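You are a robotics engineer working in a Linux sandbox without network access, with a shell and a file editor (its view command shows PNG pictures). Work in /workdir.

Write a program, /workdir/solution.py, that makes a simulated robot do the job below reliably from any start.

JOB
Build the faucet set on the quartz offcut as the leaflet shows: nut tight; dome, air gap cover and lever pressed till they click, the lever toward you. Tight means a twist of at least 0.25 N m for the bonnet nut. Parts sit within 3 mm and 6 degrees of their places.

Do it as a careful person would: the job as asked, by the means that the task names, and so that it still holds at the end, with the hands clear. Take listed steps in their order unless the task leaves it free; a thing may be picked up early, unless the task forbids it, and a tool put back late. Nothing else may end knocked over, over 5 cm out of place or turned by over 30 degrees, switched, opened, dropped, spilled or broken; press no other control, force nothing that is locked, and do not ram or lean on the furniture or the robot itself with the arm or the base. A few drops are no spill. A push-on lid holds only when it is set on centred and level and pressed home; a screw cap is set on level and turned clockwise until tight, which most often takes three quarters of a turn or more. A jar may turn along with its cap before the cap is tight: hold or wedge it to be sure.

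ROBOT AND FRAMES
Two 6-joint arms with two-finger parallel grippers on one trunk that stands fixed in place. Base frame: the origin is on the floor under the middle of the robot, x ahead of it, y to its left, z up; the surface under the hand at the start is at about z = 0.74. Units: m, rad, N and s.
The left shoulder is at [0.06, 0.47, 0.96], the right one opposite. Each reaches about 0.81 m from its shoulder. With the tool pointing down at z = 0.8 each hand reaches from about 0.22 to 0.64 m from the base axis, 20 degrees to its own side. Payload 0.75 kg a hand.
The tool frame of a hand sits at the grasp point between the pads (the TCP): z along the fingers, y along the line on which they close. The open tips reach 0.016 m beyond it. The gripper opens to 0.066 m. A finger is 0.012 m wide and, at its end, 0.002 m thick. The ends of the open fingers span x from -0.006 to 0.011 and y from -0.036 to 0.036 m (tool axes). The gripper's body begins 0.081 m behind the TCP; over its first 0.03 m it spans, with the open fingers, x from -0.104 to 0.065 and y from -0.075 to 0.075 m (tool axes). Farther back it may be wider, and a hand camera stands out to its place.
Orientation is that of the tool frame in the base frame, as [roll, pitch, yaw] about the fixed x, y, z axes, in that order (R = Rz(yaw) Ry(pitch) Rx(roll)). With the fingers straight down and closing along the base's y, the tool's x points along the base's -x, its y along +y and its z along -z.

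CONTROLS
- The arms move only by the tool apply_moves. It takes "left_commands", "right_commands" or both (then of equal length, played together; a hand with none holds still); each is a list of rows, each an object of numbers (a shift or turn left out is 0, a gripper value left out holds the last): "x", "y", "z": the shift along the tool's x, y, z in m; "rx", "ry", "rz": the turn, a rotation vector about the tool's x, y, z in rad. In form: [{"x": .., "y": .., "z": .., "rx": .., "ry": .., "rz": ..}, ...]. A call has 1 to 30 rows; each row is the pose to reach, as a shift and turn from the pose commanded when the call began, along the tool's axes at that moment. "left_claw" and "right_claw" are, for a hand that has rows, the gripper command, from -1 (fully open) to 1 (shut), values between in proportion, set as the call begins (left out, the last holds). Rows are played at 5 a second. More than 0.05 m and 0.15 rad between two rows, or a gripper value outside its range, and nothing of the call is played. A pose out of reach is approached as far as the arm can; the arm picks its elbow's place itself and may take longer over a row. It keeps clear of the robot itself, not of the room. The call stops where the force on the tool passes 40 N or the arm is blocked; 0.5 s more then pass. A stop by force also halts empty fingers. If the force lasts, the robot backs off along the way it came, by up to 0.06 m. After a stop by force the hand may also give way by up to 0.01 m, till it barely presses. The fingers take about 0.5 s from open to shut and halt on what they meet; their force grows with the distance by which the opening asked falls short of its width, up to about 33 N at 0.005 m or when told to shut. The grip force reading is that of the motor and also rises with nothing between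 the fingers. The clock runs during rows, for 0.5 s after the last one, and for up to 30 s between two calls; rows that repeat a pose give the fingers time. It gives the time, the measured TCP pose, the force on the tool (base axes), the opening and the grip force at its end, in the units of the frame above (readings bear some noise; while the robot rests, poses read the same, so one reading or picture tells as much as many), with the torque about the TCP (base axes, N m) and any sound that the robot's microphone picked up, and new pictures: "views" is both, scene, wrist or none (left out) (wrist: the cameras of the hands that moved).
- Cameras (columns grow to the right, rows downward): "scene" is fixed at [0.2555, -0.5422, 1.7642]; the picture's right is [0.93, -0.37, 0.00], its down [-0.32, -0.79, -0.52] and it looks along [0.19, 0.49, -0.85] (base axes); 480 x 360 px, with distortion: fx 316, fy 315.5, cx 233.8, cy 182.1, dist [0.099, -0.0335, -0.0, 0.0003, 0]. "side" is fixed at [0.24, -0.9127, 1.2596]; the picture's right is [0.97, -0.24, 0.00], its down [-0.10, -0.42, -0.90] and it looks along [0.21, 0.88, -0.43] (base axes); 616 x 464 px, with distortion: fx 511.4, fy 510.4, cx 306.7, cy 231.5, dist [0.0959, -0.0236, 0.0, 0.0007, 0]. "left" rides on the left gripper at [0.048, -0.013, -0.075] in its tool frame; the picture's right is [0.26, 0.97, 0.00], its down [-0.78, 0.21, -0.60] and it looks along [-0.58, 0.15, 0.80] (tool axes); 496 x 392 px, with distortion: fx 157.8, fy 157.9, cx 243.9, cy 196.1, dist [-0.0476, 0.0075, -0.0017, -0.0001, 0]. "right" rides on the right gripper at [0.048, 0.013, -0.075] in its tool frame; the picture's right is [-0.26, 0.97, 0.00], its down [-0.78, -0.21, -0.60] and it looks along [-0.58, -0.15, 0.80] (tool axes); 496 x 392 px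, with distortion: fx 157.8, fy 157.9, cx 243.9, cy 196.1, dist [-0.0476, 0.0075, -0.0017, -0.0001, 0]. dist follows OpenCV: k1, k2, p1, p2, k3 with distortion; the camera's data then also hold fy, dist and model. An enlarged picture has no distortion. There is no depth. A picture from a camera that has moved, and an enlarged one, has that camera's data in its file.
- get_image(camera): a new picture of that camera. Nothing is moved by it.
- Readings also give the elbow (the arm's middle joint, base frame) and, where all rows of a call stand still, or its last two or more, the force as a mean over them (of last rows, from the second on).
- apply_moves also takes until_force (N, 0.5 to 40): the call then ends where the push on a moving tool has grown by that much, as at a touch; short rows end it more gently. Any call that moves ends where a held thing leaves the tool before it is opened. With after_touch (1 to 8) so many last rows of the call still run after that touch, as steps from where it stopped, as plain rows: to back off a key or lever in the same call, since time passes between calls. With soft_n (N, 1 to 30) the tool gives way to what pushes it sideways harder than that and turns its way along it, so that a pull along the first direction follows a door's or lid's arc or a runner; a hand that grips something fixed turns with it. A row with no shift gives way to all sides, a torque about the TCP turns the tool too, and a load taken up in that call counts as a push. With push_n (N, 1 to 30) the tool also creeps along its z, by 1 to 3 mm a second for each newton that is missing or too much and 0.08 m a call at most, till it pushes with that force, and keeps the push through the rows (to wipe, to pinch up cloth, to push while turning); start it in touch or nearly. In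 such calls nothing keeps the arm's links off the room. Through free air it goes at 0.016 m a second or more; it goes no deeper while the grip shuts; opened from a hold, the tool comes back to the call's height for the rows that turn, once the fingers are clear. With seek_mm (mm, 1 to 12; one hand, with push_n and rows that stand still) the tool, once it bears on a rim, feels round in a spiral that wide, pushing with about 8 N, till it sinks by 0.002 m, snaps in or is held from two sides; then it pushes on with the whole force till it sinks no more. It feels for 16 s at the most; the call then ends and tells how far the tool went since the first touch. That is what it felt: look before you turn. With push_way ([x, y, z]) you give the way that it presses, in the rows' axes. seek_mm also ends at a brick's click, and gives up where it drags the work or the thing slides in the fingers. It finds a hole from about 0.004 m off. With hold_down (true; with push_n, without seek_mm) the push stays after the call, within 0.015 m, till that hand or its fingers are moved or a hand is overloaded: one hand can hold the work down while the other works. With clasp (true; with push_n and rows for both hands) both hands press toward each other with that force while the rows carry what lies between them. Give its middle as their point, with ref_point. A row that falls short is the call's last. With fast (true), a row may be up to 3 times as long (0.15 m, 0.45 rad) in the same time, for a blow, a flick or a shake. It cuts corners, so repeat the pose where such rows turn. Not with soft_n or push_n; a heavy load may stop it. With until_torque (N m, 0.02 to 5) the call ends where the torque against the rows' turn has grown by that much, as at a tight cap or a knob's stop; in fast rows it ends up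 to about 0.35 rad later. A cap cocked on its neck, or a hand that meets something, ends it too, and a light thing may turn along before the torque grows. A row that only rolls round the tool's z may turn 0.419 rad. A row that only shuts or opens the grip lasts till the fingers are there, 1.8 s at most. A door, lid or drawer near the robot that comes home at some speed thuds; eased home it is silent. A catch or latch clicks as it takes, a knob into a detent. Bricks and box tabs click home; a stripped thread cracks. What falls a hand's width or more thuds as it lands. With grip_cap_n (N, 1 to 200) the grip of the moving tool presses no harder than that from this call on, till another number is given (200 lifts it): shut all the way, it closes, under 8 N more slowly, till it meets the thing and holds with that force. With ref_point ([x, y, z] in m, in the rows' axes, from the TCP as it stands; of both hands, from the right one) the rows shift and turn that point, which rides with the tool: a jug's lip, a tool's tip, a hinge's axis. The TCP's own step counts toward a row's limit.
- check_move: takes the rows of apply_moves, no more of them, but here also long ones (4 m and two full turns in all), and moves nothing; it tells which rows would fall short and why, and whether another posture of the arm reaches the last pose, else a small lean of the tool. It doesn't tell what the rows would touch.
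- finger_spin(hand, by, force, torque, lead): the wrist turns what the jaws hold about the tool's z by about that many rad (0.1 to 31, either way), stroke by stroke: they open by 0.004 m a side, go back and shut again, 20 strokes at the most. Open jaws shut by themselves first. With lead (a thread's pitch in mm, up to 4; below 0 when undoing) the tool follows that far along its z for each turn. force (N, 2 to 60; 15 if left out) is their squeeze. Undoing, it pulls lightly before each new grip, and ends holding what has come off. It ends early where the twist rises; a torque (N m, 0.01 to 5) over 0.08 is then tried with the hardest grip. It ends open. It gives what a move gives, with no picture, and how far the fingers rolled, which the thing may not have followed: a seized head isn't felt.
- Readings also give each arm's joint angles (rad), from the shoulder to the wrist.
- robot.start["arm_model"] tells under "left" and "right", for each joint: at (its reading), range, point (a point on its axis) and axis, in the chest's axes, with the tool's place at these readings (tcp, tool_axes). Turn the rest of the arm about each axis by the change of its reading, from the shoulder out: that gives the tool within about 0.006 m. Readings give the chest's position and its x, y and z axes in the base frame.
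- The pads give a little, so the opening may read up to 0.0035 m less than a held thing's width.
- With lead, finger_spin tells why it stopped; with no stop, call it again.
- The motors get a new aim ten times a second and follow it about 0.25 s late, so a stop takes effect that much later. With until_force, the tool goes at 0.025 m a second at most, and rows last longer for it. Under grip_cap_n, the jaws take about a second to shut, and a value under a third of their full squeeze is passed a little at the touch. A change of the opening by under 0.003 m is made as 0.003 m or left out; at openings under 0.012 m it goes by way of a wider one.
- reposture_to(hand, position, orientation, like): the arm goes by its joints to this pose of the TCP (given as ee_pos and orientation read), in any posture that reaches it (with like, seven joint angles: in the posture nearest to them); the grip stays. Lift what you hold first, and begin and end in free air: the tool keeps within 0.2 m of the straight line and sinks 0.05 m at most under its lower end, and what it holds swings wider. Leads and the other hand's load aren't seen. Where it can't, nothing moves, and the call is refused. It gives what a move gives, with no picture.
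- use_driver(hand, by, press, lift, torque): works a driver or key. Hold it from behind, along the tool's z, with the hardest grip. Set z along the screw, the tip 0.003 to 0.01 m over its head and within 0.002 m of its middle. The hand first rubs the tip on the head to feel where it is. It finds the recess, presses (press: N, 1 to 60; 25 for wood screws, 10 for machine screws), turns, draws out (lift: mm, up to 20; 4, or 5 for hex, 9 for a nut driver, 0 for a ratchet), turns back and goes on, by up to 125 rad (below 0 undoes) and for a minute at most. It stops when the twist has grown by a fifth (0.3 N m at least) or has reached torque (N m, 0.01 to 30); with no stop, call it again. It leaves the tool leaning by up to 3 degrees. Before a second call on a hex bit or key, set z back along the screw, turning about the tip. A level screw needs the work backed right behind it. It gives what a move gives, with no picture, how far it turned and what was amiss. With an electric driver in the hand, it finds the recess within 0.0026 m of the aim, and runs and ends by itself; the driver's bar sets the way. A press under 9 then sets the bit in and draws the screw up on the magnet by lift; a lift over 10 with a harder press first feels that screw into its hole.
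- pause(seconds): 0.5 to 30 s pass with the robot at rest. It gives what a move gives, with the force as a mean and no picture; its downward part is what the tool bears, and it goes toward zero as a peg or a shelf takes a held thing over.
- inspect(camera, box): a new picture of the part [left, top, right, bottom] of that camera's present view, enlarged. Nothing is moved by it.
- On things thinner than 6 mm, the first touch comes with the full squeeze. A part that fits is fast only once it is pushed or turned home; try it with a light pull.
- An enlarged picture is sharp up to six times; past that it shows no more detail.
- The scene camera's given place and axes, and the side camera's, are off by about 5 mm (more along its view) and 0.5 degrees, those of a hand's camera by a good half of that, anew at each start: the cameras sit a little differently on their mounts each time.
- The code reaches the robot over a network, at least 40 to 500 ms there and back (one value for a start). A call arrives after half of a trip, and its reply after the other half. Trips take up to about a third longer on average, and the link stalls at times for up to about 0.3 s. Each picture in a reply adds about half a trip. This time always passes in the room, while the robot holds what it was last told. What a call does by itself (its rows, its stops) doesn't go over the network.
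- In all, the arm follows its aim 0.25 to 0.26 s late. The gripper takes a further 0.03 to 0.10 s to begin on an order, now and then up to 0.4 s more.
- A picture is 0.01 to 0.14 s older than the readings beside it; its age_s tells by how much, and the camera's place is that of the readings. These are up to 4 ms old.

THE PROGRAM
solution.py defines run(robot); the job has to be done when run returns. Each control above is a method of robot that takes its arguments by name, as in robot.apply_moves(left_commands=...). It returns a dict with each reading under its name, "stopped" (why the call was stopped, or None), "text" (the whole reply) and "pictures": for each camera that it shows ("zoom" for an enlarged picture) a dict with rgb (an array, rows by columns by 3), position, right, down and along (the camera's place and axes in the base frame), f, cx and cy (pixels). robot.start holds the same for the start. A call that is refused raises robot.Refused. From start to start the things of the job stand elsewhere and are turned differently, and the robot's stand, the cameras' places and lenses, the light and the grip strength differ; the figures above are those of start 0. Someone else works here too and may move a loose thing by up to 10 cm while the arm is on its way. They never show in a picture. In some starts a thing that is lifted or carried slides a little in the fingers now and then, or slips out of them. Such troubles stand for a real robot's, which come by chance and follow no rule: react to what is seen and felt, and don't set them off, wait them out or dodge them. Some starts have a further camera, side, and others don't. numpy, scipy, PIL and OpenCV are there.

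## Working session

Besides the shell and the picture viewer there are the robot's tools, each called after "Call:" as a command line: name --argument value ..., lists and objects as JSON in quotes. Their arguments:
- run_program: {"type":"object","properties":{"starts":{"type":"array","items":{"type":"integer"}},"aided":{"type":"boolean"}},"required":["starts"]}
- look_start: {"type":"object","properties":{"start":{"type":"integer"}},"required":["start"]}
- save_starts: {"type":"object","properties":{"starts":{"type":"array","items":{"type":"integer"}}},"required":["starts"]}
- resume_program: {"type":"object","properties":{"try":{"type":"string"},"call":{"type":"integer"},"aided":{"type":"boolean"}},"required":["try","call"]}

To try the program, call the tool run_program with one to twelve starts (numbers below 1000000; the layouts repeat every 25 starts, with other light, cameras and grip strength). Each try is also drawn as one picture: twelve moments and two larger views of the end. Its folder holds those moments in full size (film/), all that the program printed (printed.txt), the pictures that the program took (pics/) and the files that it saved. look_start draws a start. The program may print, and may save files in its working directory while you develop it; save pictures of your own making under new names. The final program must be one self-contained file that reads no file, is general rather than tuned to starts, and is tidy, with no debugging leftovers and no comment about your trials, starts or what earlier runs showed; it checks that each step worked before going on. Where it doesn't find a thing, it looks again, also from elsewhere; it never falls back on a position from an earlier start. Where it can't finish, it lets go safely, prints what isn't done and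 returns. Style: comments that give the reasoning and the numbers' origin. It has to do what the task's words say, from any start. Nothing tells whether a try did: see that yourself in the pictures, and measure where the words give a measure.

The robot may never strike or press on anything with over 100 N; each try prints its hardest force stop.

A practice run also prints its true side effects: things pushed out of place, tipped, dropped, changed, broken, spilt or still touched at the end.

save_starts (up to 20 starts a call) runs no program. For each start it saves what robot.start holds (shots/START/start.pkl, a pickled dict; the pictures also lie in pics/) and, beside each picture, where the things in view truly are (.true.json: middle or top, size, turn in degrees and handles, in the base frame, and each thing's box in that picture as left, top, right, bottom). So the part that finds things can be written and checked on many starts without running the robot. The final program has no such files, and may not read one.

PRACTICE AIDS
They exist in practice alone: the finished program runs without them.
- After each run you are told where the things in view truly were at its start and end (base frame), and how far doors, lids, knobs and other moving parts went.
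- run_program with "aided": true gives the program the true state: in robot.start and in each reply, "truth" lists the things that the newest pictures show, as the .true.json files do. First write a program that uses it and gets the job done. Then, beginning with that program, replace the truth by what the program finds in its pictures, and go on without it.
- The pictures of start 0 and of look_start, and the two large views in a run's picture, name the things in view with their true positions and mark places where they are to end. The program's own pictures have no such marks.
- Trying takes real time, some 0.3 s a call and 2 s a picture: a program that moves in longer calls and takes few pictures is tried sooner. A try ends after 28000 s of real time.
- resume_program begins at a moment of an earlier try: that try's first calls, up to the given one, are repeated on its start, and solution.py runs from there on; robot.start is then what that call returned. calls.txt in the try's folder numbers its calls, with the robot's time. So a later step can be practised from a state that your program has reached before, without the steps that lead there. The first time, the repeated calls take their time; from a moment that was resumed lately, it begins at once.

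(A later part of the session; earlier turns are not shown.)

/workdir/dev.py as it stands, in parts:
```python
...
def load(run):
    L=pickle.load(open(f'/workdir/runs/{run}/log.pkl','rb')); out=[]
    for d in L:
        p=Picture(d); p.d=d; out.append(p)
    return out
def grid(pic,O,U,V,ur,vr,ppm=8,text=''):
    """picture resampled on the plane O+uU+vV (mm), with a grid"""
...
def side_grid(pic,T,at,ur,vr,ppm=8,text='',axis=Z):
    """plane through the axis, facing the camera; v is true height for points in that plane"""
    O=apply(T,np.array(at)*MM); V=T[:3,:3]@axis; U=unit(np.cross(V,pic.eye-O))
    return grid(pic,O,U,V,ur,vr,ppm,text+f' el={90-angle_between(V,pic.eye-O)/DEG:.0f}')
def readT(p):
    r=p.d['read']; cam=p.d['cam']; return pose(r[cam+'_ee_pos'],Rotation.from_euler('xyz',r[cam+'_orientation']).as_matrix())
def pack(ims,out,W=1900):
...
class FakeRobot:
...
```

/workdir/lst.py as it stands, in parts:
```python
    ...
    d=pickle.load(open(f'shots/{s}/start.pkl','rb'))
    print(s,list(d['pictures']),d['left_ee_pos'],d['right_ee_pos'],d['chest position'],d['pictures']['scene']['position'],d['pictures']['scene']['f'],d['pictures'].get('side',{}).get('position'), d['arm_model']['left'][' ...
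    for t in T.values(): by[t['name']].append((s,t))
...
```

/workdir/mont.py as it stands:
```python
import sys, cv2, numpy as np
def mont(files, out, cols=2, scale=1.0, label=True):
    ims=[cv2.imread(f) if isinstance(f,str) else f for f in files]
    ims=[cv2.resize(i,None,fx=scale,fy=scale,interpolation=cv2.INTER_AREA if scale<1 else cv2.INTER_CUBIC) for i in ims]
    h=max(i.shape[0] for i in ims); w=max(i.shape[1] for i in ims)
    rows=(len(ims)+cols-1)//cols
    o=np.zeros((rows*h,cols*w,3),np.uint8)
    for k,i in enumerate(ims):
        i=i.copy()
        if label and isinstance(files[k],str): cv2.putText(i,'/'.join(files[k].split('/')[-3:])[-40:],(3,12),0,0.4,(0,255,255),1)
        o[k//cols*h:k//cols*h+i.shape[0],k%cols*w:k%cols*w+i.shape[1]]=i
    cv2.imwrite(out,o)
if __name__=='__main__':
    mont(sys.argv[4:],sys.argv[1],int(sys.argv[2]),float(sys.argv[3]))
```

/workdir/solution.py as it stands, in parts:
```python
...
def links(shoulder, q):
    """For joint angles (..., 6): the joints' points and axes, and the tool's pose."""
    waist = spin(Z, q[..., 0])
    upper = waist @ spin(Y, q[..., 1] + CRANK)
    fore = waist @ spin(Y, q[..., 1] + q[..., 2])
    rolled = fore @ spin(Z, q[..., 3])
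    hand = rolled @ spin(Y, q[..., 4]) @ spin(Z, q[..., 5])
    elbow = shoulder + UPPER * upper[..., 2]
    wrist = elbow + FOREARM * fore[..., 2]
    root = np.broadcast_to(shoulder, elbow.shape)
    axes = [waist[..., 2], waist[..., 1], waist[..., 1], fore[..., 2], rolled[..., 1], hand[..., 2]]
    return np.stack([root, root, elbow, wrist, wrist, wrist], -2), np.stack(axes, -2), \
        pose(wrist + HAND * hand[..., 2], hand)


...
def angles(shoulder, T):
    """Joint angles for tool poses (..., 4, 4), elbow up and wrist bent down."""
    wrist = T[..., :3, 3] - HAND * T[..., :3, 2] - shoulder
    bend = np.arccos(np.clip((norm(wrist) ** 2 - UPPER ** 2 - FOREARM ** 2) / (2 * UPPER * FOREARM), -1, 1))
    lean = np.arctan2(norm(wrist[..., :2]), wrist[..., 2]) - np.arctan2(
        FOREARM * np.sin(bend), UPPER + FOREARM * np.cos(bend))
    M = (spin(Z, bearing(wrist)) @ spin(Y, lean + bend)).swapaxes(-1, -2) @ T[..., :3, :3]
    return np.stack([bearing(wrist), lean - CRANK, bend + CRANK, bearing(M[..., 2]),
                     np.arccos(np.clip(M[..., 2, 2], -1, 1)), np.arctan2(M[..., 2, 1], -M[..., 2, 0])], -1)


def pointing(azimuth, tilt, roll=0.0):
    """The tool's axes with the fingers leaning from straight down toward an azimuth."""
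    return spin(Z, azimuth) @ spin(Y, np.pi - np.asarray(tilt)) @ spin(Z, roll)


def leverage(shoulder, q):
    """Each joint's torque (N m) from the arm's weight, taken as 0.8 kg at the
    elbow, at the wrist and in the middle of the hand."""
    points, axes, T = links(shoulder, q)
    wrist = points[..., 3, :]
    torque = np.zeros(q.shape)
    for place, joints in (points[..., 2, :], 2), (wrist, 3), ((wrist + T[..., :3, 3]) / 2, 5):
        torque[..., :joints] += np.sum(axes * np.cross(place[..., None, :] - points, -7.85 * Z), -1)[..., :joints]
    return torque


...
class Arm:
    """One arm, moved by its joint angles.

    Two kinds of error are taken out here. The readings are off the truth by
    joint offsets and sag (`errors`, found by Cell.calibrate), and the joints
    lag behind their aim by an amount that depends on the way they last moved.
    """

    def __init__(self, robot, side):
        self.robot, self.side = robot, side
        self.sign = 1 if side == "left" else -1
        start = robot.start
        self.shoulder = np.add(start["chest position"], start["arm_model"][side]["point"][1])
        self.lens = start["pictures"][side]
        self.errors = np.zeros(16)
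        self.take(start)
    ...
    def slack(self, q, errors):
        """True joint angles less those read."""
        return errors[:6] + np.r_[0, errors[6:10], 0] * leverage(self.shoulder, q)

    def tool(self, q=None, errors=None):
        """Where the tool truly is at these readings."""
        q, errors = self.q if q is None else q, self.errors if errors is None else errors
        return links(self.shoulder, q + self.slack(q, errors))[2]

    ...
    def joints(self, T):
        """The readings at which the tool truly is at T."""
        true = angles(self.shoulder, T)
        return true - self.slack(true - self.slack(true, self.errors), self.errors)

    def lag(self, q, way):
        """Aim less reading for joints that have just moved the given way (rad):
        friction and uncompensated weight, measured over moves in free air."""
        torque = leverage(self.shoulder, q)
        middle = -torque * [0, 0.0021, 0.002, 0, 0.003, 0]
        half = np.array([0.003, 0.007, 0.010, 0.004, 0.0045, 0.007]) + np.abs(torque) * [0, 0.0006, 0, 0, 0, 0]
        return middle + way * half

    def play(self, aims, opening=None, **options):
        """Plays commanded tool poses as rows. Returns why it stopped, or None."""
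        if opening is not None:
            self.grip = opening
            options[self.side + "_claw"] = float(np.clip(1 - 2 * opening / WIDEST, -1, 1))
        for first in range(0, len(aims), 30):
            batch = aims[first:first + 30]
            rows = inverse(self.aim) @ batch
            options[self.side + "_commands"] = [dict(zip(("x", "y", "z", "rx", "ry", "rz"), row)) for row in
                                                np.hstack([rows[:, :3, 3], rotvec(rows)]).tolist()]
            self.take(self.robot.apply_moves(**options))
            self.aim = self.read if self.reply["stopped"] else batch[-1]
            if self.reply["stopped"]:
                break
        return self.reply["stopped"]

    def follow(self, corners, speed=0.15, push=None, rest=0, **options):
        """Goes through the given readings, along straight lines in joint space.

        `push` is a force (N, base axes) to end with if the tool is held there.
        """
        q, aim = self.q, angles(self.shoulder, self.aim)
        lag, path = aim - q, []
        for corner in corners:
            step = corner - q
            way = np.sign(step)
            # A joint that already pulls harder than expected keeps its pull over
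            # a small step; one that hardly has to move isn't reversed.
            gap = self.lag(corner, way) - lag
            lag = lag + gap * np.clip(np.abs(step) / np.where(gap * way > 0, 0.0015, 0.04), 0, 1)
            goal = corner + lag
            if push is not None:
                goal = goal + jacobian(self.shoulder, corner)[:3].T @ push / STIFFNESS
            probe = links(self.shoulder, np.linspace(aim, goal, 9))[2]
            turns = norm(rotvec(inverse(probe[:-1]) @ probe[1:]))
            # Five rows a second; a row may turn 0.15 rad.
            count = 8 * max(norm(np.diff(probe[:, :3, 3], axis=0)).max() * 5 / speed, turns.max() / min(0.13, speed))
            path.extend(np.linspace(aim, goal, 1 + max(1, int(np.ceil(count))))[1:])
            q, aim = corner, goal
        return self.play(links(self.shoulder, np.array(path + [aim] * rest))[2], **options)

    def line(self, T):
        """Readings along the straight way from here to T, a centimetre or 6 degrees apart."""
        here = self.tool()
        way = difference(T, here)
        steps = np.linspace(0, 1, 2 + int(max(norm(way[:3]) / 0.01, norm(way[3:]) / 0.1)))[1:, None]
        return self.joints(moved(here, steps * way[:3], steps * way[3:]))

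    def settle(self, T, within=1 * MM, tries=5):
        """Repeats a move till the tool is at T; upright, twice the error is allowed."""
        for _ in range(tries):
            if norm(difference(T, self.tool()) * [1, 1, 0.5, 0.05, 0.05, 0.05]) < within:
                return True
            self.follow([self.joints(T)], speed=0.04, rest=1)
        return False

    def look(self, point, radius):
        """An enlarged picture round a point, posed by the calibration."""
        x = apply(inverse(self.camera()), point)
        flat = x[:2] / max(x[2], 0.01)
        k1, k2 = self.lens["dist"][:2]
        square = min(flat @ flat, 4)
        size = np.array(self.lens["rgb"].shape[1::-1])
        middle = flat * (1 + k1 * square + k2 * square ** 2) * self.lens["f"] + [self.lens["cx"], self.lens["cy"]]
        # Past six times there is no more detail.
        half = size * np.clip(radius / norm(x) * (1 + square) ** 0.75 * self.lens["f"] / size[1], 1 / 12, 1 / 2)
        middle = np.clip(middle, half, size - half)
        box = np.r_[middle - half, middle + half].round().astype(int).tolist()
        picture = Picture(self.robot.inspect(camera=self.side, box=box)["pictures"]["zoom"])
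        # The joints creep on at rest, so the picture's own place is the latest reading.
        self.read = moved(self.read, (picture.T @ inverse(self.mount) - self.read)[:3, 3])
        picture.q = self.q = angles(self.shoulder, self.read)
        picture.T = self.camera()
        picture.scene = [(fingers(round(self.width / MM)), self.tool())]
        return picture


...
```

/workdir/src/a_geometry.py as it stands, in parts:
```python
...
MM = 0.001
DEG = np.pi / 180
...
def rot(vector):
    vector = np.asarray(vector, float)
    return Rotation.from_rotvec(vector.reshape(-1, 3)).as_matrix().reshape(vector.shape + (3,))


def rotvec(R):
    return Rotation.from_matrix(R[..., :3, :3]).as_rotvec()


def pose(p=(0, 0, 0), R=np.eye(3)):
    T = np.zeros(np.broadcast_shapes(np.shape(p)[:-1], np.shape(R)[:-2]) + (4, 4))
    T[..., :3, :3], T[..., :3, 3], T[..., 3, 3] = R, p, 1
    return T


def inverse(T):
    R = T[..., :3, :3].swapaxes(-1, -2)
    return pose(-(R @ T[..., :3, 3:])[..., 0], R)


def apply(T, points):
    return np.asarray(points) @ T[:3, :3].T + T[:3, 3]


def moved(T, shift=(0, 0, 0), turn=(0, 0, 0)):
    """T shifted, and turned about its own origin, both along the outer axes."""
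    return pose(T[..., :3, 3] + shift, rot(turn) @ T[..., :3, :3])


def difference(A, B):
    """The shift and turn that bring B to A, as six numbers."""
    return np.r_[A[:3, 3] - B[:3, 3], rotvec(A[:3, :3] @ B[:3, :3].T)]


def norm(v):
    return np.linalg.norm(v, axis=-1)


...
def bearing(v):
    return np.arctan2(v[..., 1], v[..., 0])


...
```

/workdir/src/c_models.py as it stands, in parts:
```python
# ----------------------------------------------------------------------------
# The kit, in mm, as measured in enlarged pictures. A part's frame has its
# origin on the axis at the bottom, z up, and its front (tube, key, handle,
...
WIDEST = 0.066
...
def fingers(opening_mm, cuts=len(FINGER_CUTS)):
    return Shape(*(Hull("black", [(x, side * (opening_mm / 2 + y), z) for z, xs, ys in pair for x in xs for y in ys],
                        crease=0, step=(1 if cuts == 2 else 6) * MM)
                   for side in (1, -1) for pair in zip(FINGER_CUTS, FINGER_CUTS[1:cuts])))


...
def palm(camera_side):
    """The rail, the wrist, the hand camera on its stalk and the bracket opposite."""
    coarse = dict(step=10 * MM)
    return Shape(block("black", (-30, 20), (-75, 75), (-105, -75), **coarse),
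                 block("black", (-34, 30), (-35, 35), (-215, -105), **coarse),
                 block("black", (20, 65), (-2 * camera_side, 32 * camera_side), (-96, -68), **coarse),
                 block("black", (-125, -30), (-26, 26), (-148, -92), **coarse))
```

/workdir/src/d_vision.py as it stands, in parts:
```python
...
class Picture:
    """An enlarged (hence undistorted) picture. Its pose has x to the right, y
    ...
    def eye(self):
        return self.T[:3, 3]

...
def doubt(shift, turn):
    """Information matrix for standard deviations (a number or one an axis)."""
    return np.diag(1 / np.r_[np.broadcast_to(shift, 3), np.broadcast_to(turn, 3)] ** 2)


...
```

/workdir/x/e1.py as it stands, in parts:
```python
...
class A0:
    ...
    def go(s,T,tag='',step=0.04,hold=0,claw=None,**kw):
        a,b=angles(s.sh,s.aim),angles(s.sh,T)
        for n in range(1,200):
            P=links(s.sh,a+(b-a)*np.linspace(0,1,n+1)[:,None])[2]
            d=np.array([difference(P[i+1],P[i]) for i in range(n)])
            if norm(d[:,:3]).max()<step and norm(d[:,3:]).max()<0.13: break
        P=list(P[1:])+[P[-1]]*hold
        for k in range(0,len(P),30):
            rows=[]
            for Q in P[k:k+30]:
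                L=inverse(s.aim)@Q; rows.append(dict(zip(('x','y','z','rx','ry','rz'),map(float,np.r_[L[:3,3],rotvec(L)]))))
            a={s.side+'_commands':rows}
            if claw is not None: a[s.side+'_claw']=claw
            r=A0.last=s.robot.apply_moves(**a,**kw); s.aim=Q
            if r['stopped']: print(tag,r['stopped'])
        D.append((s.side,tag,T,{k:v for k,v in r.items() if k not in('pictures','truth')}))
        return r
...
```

```bash
cd /workdir; cat > src/e_arm.py <<'E'


# ----------------------------------------------------------------------------
# An arm's kinematics, in a frame at its shoulder. The joints are waist,
# shoulder, elbow, forearm roll, wrist pitch and tool roll, with the right
# arm's signs for both arms.
# ----------------------------------------------------------------------------

# From robot.start["arm_model"]: the upper arm runs 0.3 m with a 0.06 m crank.
UPPER, CRANK, FOREARM, HAND = np.hypot(0.3, 0.06), np.arctan2(0.06, 0.3), 0.3, 0.1997
# Joint stiffness (N m a rad), from the lag and the force read in pressing on the table.
STIFFNESS = np.array([43.0, 265, 227, 78, 37, 10.4])
PARKED = np.array([0, -0.45, 1.95, 0, 1.5, 0])      # straight ahead, drawn in, fingers down


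def spin(axis, angles):
    return rot(np.asarray(angles)[..., None] * axis)


def links(q):
    """For joint angles (..., 6): the joints' points and axes, and the tool's pose."""
    waist = spin(Z, q[..., 0])
    fore = waist @ spin(Y, q[..., 1] + q[..., 2])
    rolled = fore @ spin(Z, q[..., 3])
    hand = rolled @ spin(Y, q[..., 4]) @ spin(Z, q[..., 5])
    elbow = UPPER * (waist @ spin(Y, q[..., 1] + CRANK))[..., 2]
    wrist = elbow + FOREARM * fore[..., 2]
    points = [0 * elbow, 0 * elbow, elbow, wrist, wrist, wrist]
    axes = [waist[..., 2], waist[..., 1], waist[..., 1], fore[..., 2], rolled[..., 1], hand[..., 2]]
    return np.stack(points, -2), np.stack(axes, -2), pose(wrist + HAND * hand[..., 2], hand)


def angles(T):
    """Joint angles for tool poses (..., 4, 4), elbow up and wrist bent down."""
    wrist = T[..., :3, 3] - HAND * T[..., :3, 2]
    bend = np.arccos(np.clip((norm(wrist) ** 2 - UPPER ** 2 - FOREARM ** 2) / (2 * UPPER * FOREARM), -1, 1))
    lean = np.arctan2(norm(wrist[..., :2]), wrist[..., 2]) - np.arctan2(
        FOREARM * np.sin(bend), UPPER + FOREARM * np.cos(bend))
    M = (spin(Z, bearing(wrist)) @ spin(Y, lean + bend)).swapaxes(-1, -2) @ T[..., :3, :3]
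    return np.stack([bearing(wrist), lean - CRANK, bend + CRANK, bearing(M[..., 2]),
                     np.arccos(np.clip(M[..., 2, 2], -1, 1)), np.arctan2(M[..., 2, 1], -M[..., 2, 0])], -1)


def pointing(azimuth, tilt, roll=0.0):
    """The tool's axes with the fingers leaning from straight down toward an azimuth."""
    return spin(Z, azimuth) @ spin(Y, np.pi - np.asarray(tilt)) @ spin(Z, roll)


def leverage(q):
    """Each joint's torque (N m) from the arm's weight, taken as 0.8 kg at the
    elbow, at the wrist and in the middle of the hand."""
    points, axes, T = links(q)
    wrist = points[..., 3, :]
    torque = np.zeros(q.shape)
    for place, joints in (points[..., 2, :], 2), (wrist, 3), ((wrist + T[..., :3, 3]) / 2, 5):
        torque[..., :joints] += np.sum(axes * np.cross(place[..., None, :] - points, -7.85 * Z), -1)[..., :joints]
    return torque


def awkwardness(q):
    """A cost for postures: nothing in the easy range, endless out of bounds.

    The bounds keep 0.1 rad inside the joints' ranges, and away from the
    stretched elbow and the straight wrist, where the arm moves erratically.
    """
    low, easy_low = np.array([[-1.6, -1.2, 0.68, -2.6, 0.22, -2.95], [-1.4, -0.9, 1.05, -1.2, 0.55, -2.5]])
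    high, easy_high = np.array([[1.6, 1.12, 2.75, 2.6, 2.09, 2.95], [1.4, 0.95, 2.4, 1.2, 1.85, 2.5]])
    excess = np.maximum(np.maximum((easy_low - q) / (easy_low - low), (q - easy_high) / (high - easy_high)), 0)
    return np.where(excess.max(-1) > 1, np.inf, (excess ** 2).sum(-1))


# ----------------------------------------------------------------------------
# An arm. All poses outside this class are in the slab's frame.
# ----------------------------------------------------------------------------

class Arm:
    """One arm, moved by its joint angles.

    Two kinds of error are taken out here. The readings are off the truth by
    what `terms` holds, which is found from pictures of the slab and of the
    fingertips. And each joint lags behind its aim, by an amount that depends
    on the way it last moved.
    """

    # The terms: the shoulder's place and turn; offsets of the five joints after
    # the waist; sag of four joints (rad a N m); the camera's shift and turn on
    # its mount. Their spreads follow the task's figures for these errors.
    SPREAD = np.r_[0.1, 0.1, 0.01, 0.004, 0.004, 0.2, 0.008, 0.008, 0.045, 0.045, 0.045,
                   0.0005, 0.0012, 0.003, 0.005, [0.003] * 3, [0.005] * 3]

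    def __init__(self, robot, side):
        self.robot, self.side = robot, side
        start = robot.start
        self.root = pose(np.add(start["chest position"], start["arm_model"][side]["point"][1]))
        self.lens = start["pictures"][side]
        self.take(start)
        self.mount = inverse(self.root @ self.read) @ Picture(self.lens).T
        self.palm = palm(np.sign(self.mount[1, 3]))
        self.aim, self.grip = self.read, WIDEST
        self.sightings, self.tips = [], None
        self.assume(np.eye(4))

    def take(self, reply):
        self.reply = reply
        self.read = inverse(self.root) @ pose(
            reply[self.side + "_ee_pos"], Rotation.from_euler("xyz", reply[self.side + "_orientation"]).as_matrix())
        self.q, self.width = angles(self.read), reply[self.side + "_width"]

    # Calibration

    def assume(self, slab):
        """Starts the calibration from a rough pose of the slab in the base frame."""
        self.expected = np.r_[difference(inverse(slab) @ self.root, np.eye(4)), np.zeros(15)]
        self.terms, self.sightings = self.expected, []
        self.covariance = np.diag(self.SPREAD ** 2)

    @property
    def base(self):
        return pose(self.terms[:3], rot(self.terms[3:6]))

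    @staticmethod
    def slack(q, terms):
        """True joint angles less those read."""
        return np.r_[0, terms[6:11]] + np.r_[0, terms[11:15], 0] * leverage(q)

    def tool(self, q=None, terms=None):
        """Where the tool truly is at these readings."""
        q, terms = self.q if q is None else q, self.terms if terms is None else terms
        return pose(terms[:3], rot(terms[3:6])) @ links(q + self.slack(q, terms))[2]

    def seat(self, terms):
        """The camera in the tool's frame."""
        return moved(self.mount, terms[15:18], terms[18:])

    def camera(self, q=None):
        return self.tool(q) @ self.seat(self.terms)

    def joints(self, T):
        """The readings at which the tool truly is at T."""
        true = angles(inverse(self.base) @ T)
        return true - self.slack(true - self.slack(true, self.terms), self.terms)

    def learn(self, picture, T, information, tips=False):
        """Adds a fitted pose of the slab (or of the fingertips) and solves for the terms anew."""
        # What the terms leave unexplained: about 0.4 mm and 0.1 degrees at the camera.
        lever = np.eye(6)
        lever[:3, 3:] = np.cross(np.eye(3), T[:3, 3] - picture.eye).T
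        covariance = np.linalg.inv(information) + lever @ np.linalg.inv(doubt(0.4 * MM, 0.002)) @ lever.T
        sighting = picture.q, inverse(picture.T) @ T, np.linalg.cholesky(np.linalg.inv(covariance)).T
        if tips:
            self.tips = sighting
        else:
            self.sightings.append(sighting)

        def misfits(terms):
            rows = [self.tips[2] @ difference(self.seat(terms) @ self.tips[1], np.eye(4))]
            if self.sightings:
                q, seen, scale = map(np.array, zip(*self.sightings))
                slab = self.tool(q, terms) @ self.seat(terms) @ seen
                rows.extend((scale @ np.hstack([slab[:, :3, 3], rotvec(slab)])[..., None])[..., 0])
            return np.array(rows)

        prior = np.diag(self.SPREAD ** -2.0)
        for robust in False, False, True, True:
            misfit = misfits(self.terms)
            J = np.array([(misfits(self.terms + 1e-6 * e) - misfit).ravel() / 1e-6 for e in np.eye(21)]).T
            # A picture that was fitted wrongly loses its say.
            weight = np.repeat(1 / (1 + robust * (norm(misfit) / 4) ** 4), 6)
            self.covariance = np.linalg.inv(prior + J.T @ (weight[:, None] * J))
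            self.terms = self.terms - self.covariance @ (J.T @ (weight * misfit.ravel())
                                                         + prior @ (self.terms - self.expected))

    # Moving

    @staticmethod
    def lag(q, way):
        """Aim less reading for joints that have just moved the given way (rad):
        friction and uncompensated weight, measured over moves in free air."""
        torque = leverage(q)
        half = np.array([0.003, 0.007, 0.010, 0.004, 0.0045, 0.007]) + np.abs(torque) * [0, 0.0005, 0, 0, 0, 0]
        return way * half - torque * [0, 0.0021, 0.002, 0, 0.003, 0]

    def synchronise(self):
        """Makes the commanded pose, from which all rows count, a known one."""
        self.aim = self.read
        T = self.root @ self.aim
        self.take(self.robot.reposture_to(hand=self.side, position=T[:3, 3].tolist(),
                                          orientation=Rotation.from_matrix(T[:3, :3]).as_euler("xyz").tolist()))

    def play(self, aims, opening=None, **options):
        """Plays commanded tool poses as rows. Returns why it stopped, or None."""
        if opening is not None:
            self.grip = opening
            options[self.side + "_claw"] = float(np.clip(1 - 2 * opening / WIDEST, -1, 1))
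        for first in range(0, len(aims), 30):
            batch = aims[first:first + 30]
            rows = inverse(self.aim) @ batch
            options[self.side + "_commands"] = [dict(zip(("x", "y", "z", "rx", "ry", "rz"), row)) for row in
                                                np.hstack([rows[:, :3, 3], rotvec(rows)]).tolist()]
            self.take(self.robot.apply_moves(**options))
            # After a stop the robot takes the measured pose for the commanded one.
            self.aim = self.read if self.reply["stopped"] else batch[-1]
            if self.reply["stopped"]:
                break
        return self.reply["stopped"]

    def follow(self, corners, speed=0.2, force=(0, 0, 0), rest=0, **options):
        """Goes through the given readings, along straight lines in joint space.

        The joints are springs: aiming past a pose by just their deflections
        gives the tool a chosen force there (N) without tipping it.
        """
        q, aim = self.q, angles(self.aim)
        lag, path = aim - q, []
        for corner in corners:
            step = corner - q
            way = np.sign(step)
            # A joint that already pulls harder than expected keeps its pull over
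            # a small step; one that hardly has to move isn't reversed.
            gap = self.lag(corner, way) - lag
            lag = lag + gap * np.clip(np.abs(step) / np.where(gap * way > 0, 0.0015, 0.04), 0, 1)
            goal = corner + lag + self.deflection(corner, force)
            probe = links(np.linspace(aim, goal, 9))[2]
            turns = norm(rotvec(inverse(probe[:-1]) @ probe[1:]))
            # Five rows a second; a row may turn 0.15 rad.
            count = 8 * max(norm(np.diff(probe[:, :3, 3], axis=0)).max() * 5 / speed, turns.max() / min(0.13, speed))
            path.extend(np.linspace(aim, goal, 1 + max(1, int(np.ceil(count))))[1:])
            q, aim = corner, goal
        return self.play(links(np.array(path + [aim] * rest))[2], **options)

    def deflection(self, q, force):
        points, axes, T = links(q)
        return np.cross(axes, T[:3, 3] - points) @ (force @ self.base[:3, :3]) / STIFFNESS

    def line(self, T):
        """Readings along the straight way from here to T, a centimetre or 6 degrees apart."""
        here = self.tool()
        way = difference(T, here)
        steps = np.linspace(0, 1, 2 + int(max(norm(way[:3]) / 0.01, norm(way[3:]) / 0.1)))[1:, None]
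        return self.joints(moved(here, steps * way[:3], steps * way[3:]))

    def settle(self, T, within=1 * MM, tries=5):
        """Repeats a move till the tool is at T; upright, twice the error is allowed."""
        for _ in range(tries):
            if norm(difference(T, self.tool()) * [1, 1, 0.5, 0.05, 0.05, 0.05]) < within:
                return True
            self.follow([self.joints(T)], speed=0.04, rest=1)
        return False

    def set_grip(self, opening, rows=3, **options):
        self.play(np.array([self.aim] * rows), opening, **options)

    # Seeing

    def look(self, point, radius):
        """An enlarged picture round a point, posed by the calibration."""
        x = apply(inverse(self.camera()), point)
        flat = x[:2] / max(x[2], 0.01)
        k1, k2 = self.lens["dist"][:2]
        square = min(flat @ flat, 4)
        size = np.array(self.lens["rgb"].shape[1::-1])
        middle = flat * (1 + k1 * square + k2 * square ** 2) * self.lens["f"] + [self.lens["cx"], self.lens["cy"]]
        # Past six times there is no more detail.
        half = size * np.clip(radius / norm(x) * (1 + square) ** 0.75 * self.lens["f"] / size[1], 1 / 12, 1 / 2)
        middle = np.clip(middle, half, size - half)
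        box = np.r_[middle - half, middle + half].round().astype(int).tolist()
        picture = Picture(self.robot.inspect(camera=self.side, box=box)["pictures"]["zoom"])
        # The joints creep on at rest, so the picture's own place is the latest reading.
        self.read = pose((inverse(self.root) @ picture.T @ inverse(self.mount))[:3, 3], self.read[:3, :3])
        picture.q = self.q = angles(self.read)
        picture.T = self.camera()
        picture.scene = [(fingers(round(self.width / MM)), self.tool())]
        return picture
E
cat > t9.py <<'E'
from dev import *
O=pickle.load(open('cal.pkl','rb')); ims=[]; PG={}
for (n,side),(obs,x,S) in O.items():
    a=Arm(FakeRobot(n),side); a.assume(S); e=[]
    for o in obs[:9]:
        p=Picture.__new__(Picture); p.q=o['q']; p.T=a.mount if o['kind']=='f' else a.camera(o['q']); T=p.T@o['L']; e.append(norm(T[:3,3])*1000*(o['kind']=='s'))
        a.learn(p,T,o['W'].T@o['W'],o['kind']=='f')
    print(np.round(e,1),[round(norm((a.camera(o['q'])@o['L'])[:3,3])*1000,1).item() for o in obs[9:]]); print(a.terms[:3],a.terms[3:11]/DEG)
    for p in load(f'011_start{n}'):
        if p.d['side']==side and p.d['tag']=='peg': p.T=a.camera(p.d['q']); PG.setdefault((n,side),[]).append(p)
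if __name__=='__main__':
  l=PG[1,'left']; r=PG[1,'right']; I=np.eye(4)
  ims=[side_grid(l[1],I,(-75,215,0),(-40,40),(-70,-25),5,'base'),side_grid(l[3],I,(-75,300,0),(-40,40),(-70,-25),5,'bear'),side_grid(l[5],I,(70,215,0),(-40,40),(-70,0),5,'hub'),side_grid(l[7],I,(70,395,0),(-30,30),(-70,10),5,'post'),
  side_grid(r[1],I,(119,-215,0),(-35,35),(-70,-10),5,'lever'),side_grid(r[3],I,(125,-300,0),(-35,35),(-70,10),5,'holder'),grid(r[0],np.array([0,0,-.04]),X,Y,(90,150),(-245,-185),5,'lever z-40'),grid(r[2],np.array([0,0,-.008]),X,Y,(90,150),(-330,-270),5,'holder z-8'),grid(l[4],np.array([0,0,-.02]),X,Y,(40,100),(185,245),5,'hub z-20'),grid(l[0],np.array([0,0,-.04]),X,Y,(-110,-40),(180,250),5,'base z-40'),cv2.cvtColor(r[5].rgb,cv2.COLOR_RGB2BGR),cv2.cvtColor(l[9].rgb,cv2.COLOR_RGB2BGR)]
  pack(ims,'v/a.png')
E
python3 t9.py
```

```text
[ 0.  16.4 12.7  3.1  0.5  1.3  1.   0.5  0.3] [1.0, 0.8, 0.8, 0.5, 0.5, 1.2, 0.3, 0.8, 0.6, 0.8]
[-0.478  0.486  0.151] [-0.086  0.092 -0.379  0.143 -0.438  1.236 -3.361 -3.764]
[ 0.  11.2  1.9  2.4  0.3  0.8  0.9  0.5  0.2] [0.7, 0.8, 0.2, 0.4, 0.5, 0.5, 0.4, 0.4, 0.3, 0.5]
[-0.464 -0.458  0.152] [ 0.    -0.027 -0.749 -0.21   0.162  2.578  0.009 -0.856]
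[ 0.  18.6  1.3  5.   2.8  3.4  1.2  1.3  0.4] [0.8, 3.0, 0.7, 0.9, 1.1, 2.1, 2.1, 0.7, 2.2, 1.5]
[-0.532  0.586  0.15 ] [ 0.102 -0.101 -1.05   0.11  -0.039  2.58  -4.605 -2.019]
[0.  5.3 7.3 0.7 0.9 0.3 0.8 0.4 0.6] [1.0, 0.2, 0.4, 0.7, 0.2, 0.1, 0.7, 0.5, 0.3, 0.6]
[-0.517 -0.353  0.152] [ 0.003 -0.055  0.016  0.04  -0.061 -0.64  -0.19  -3.226]
```

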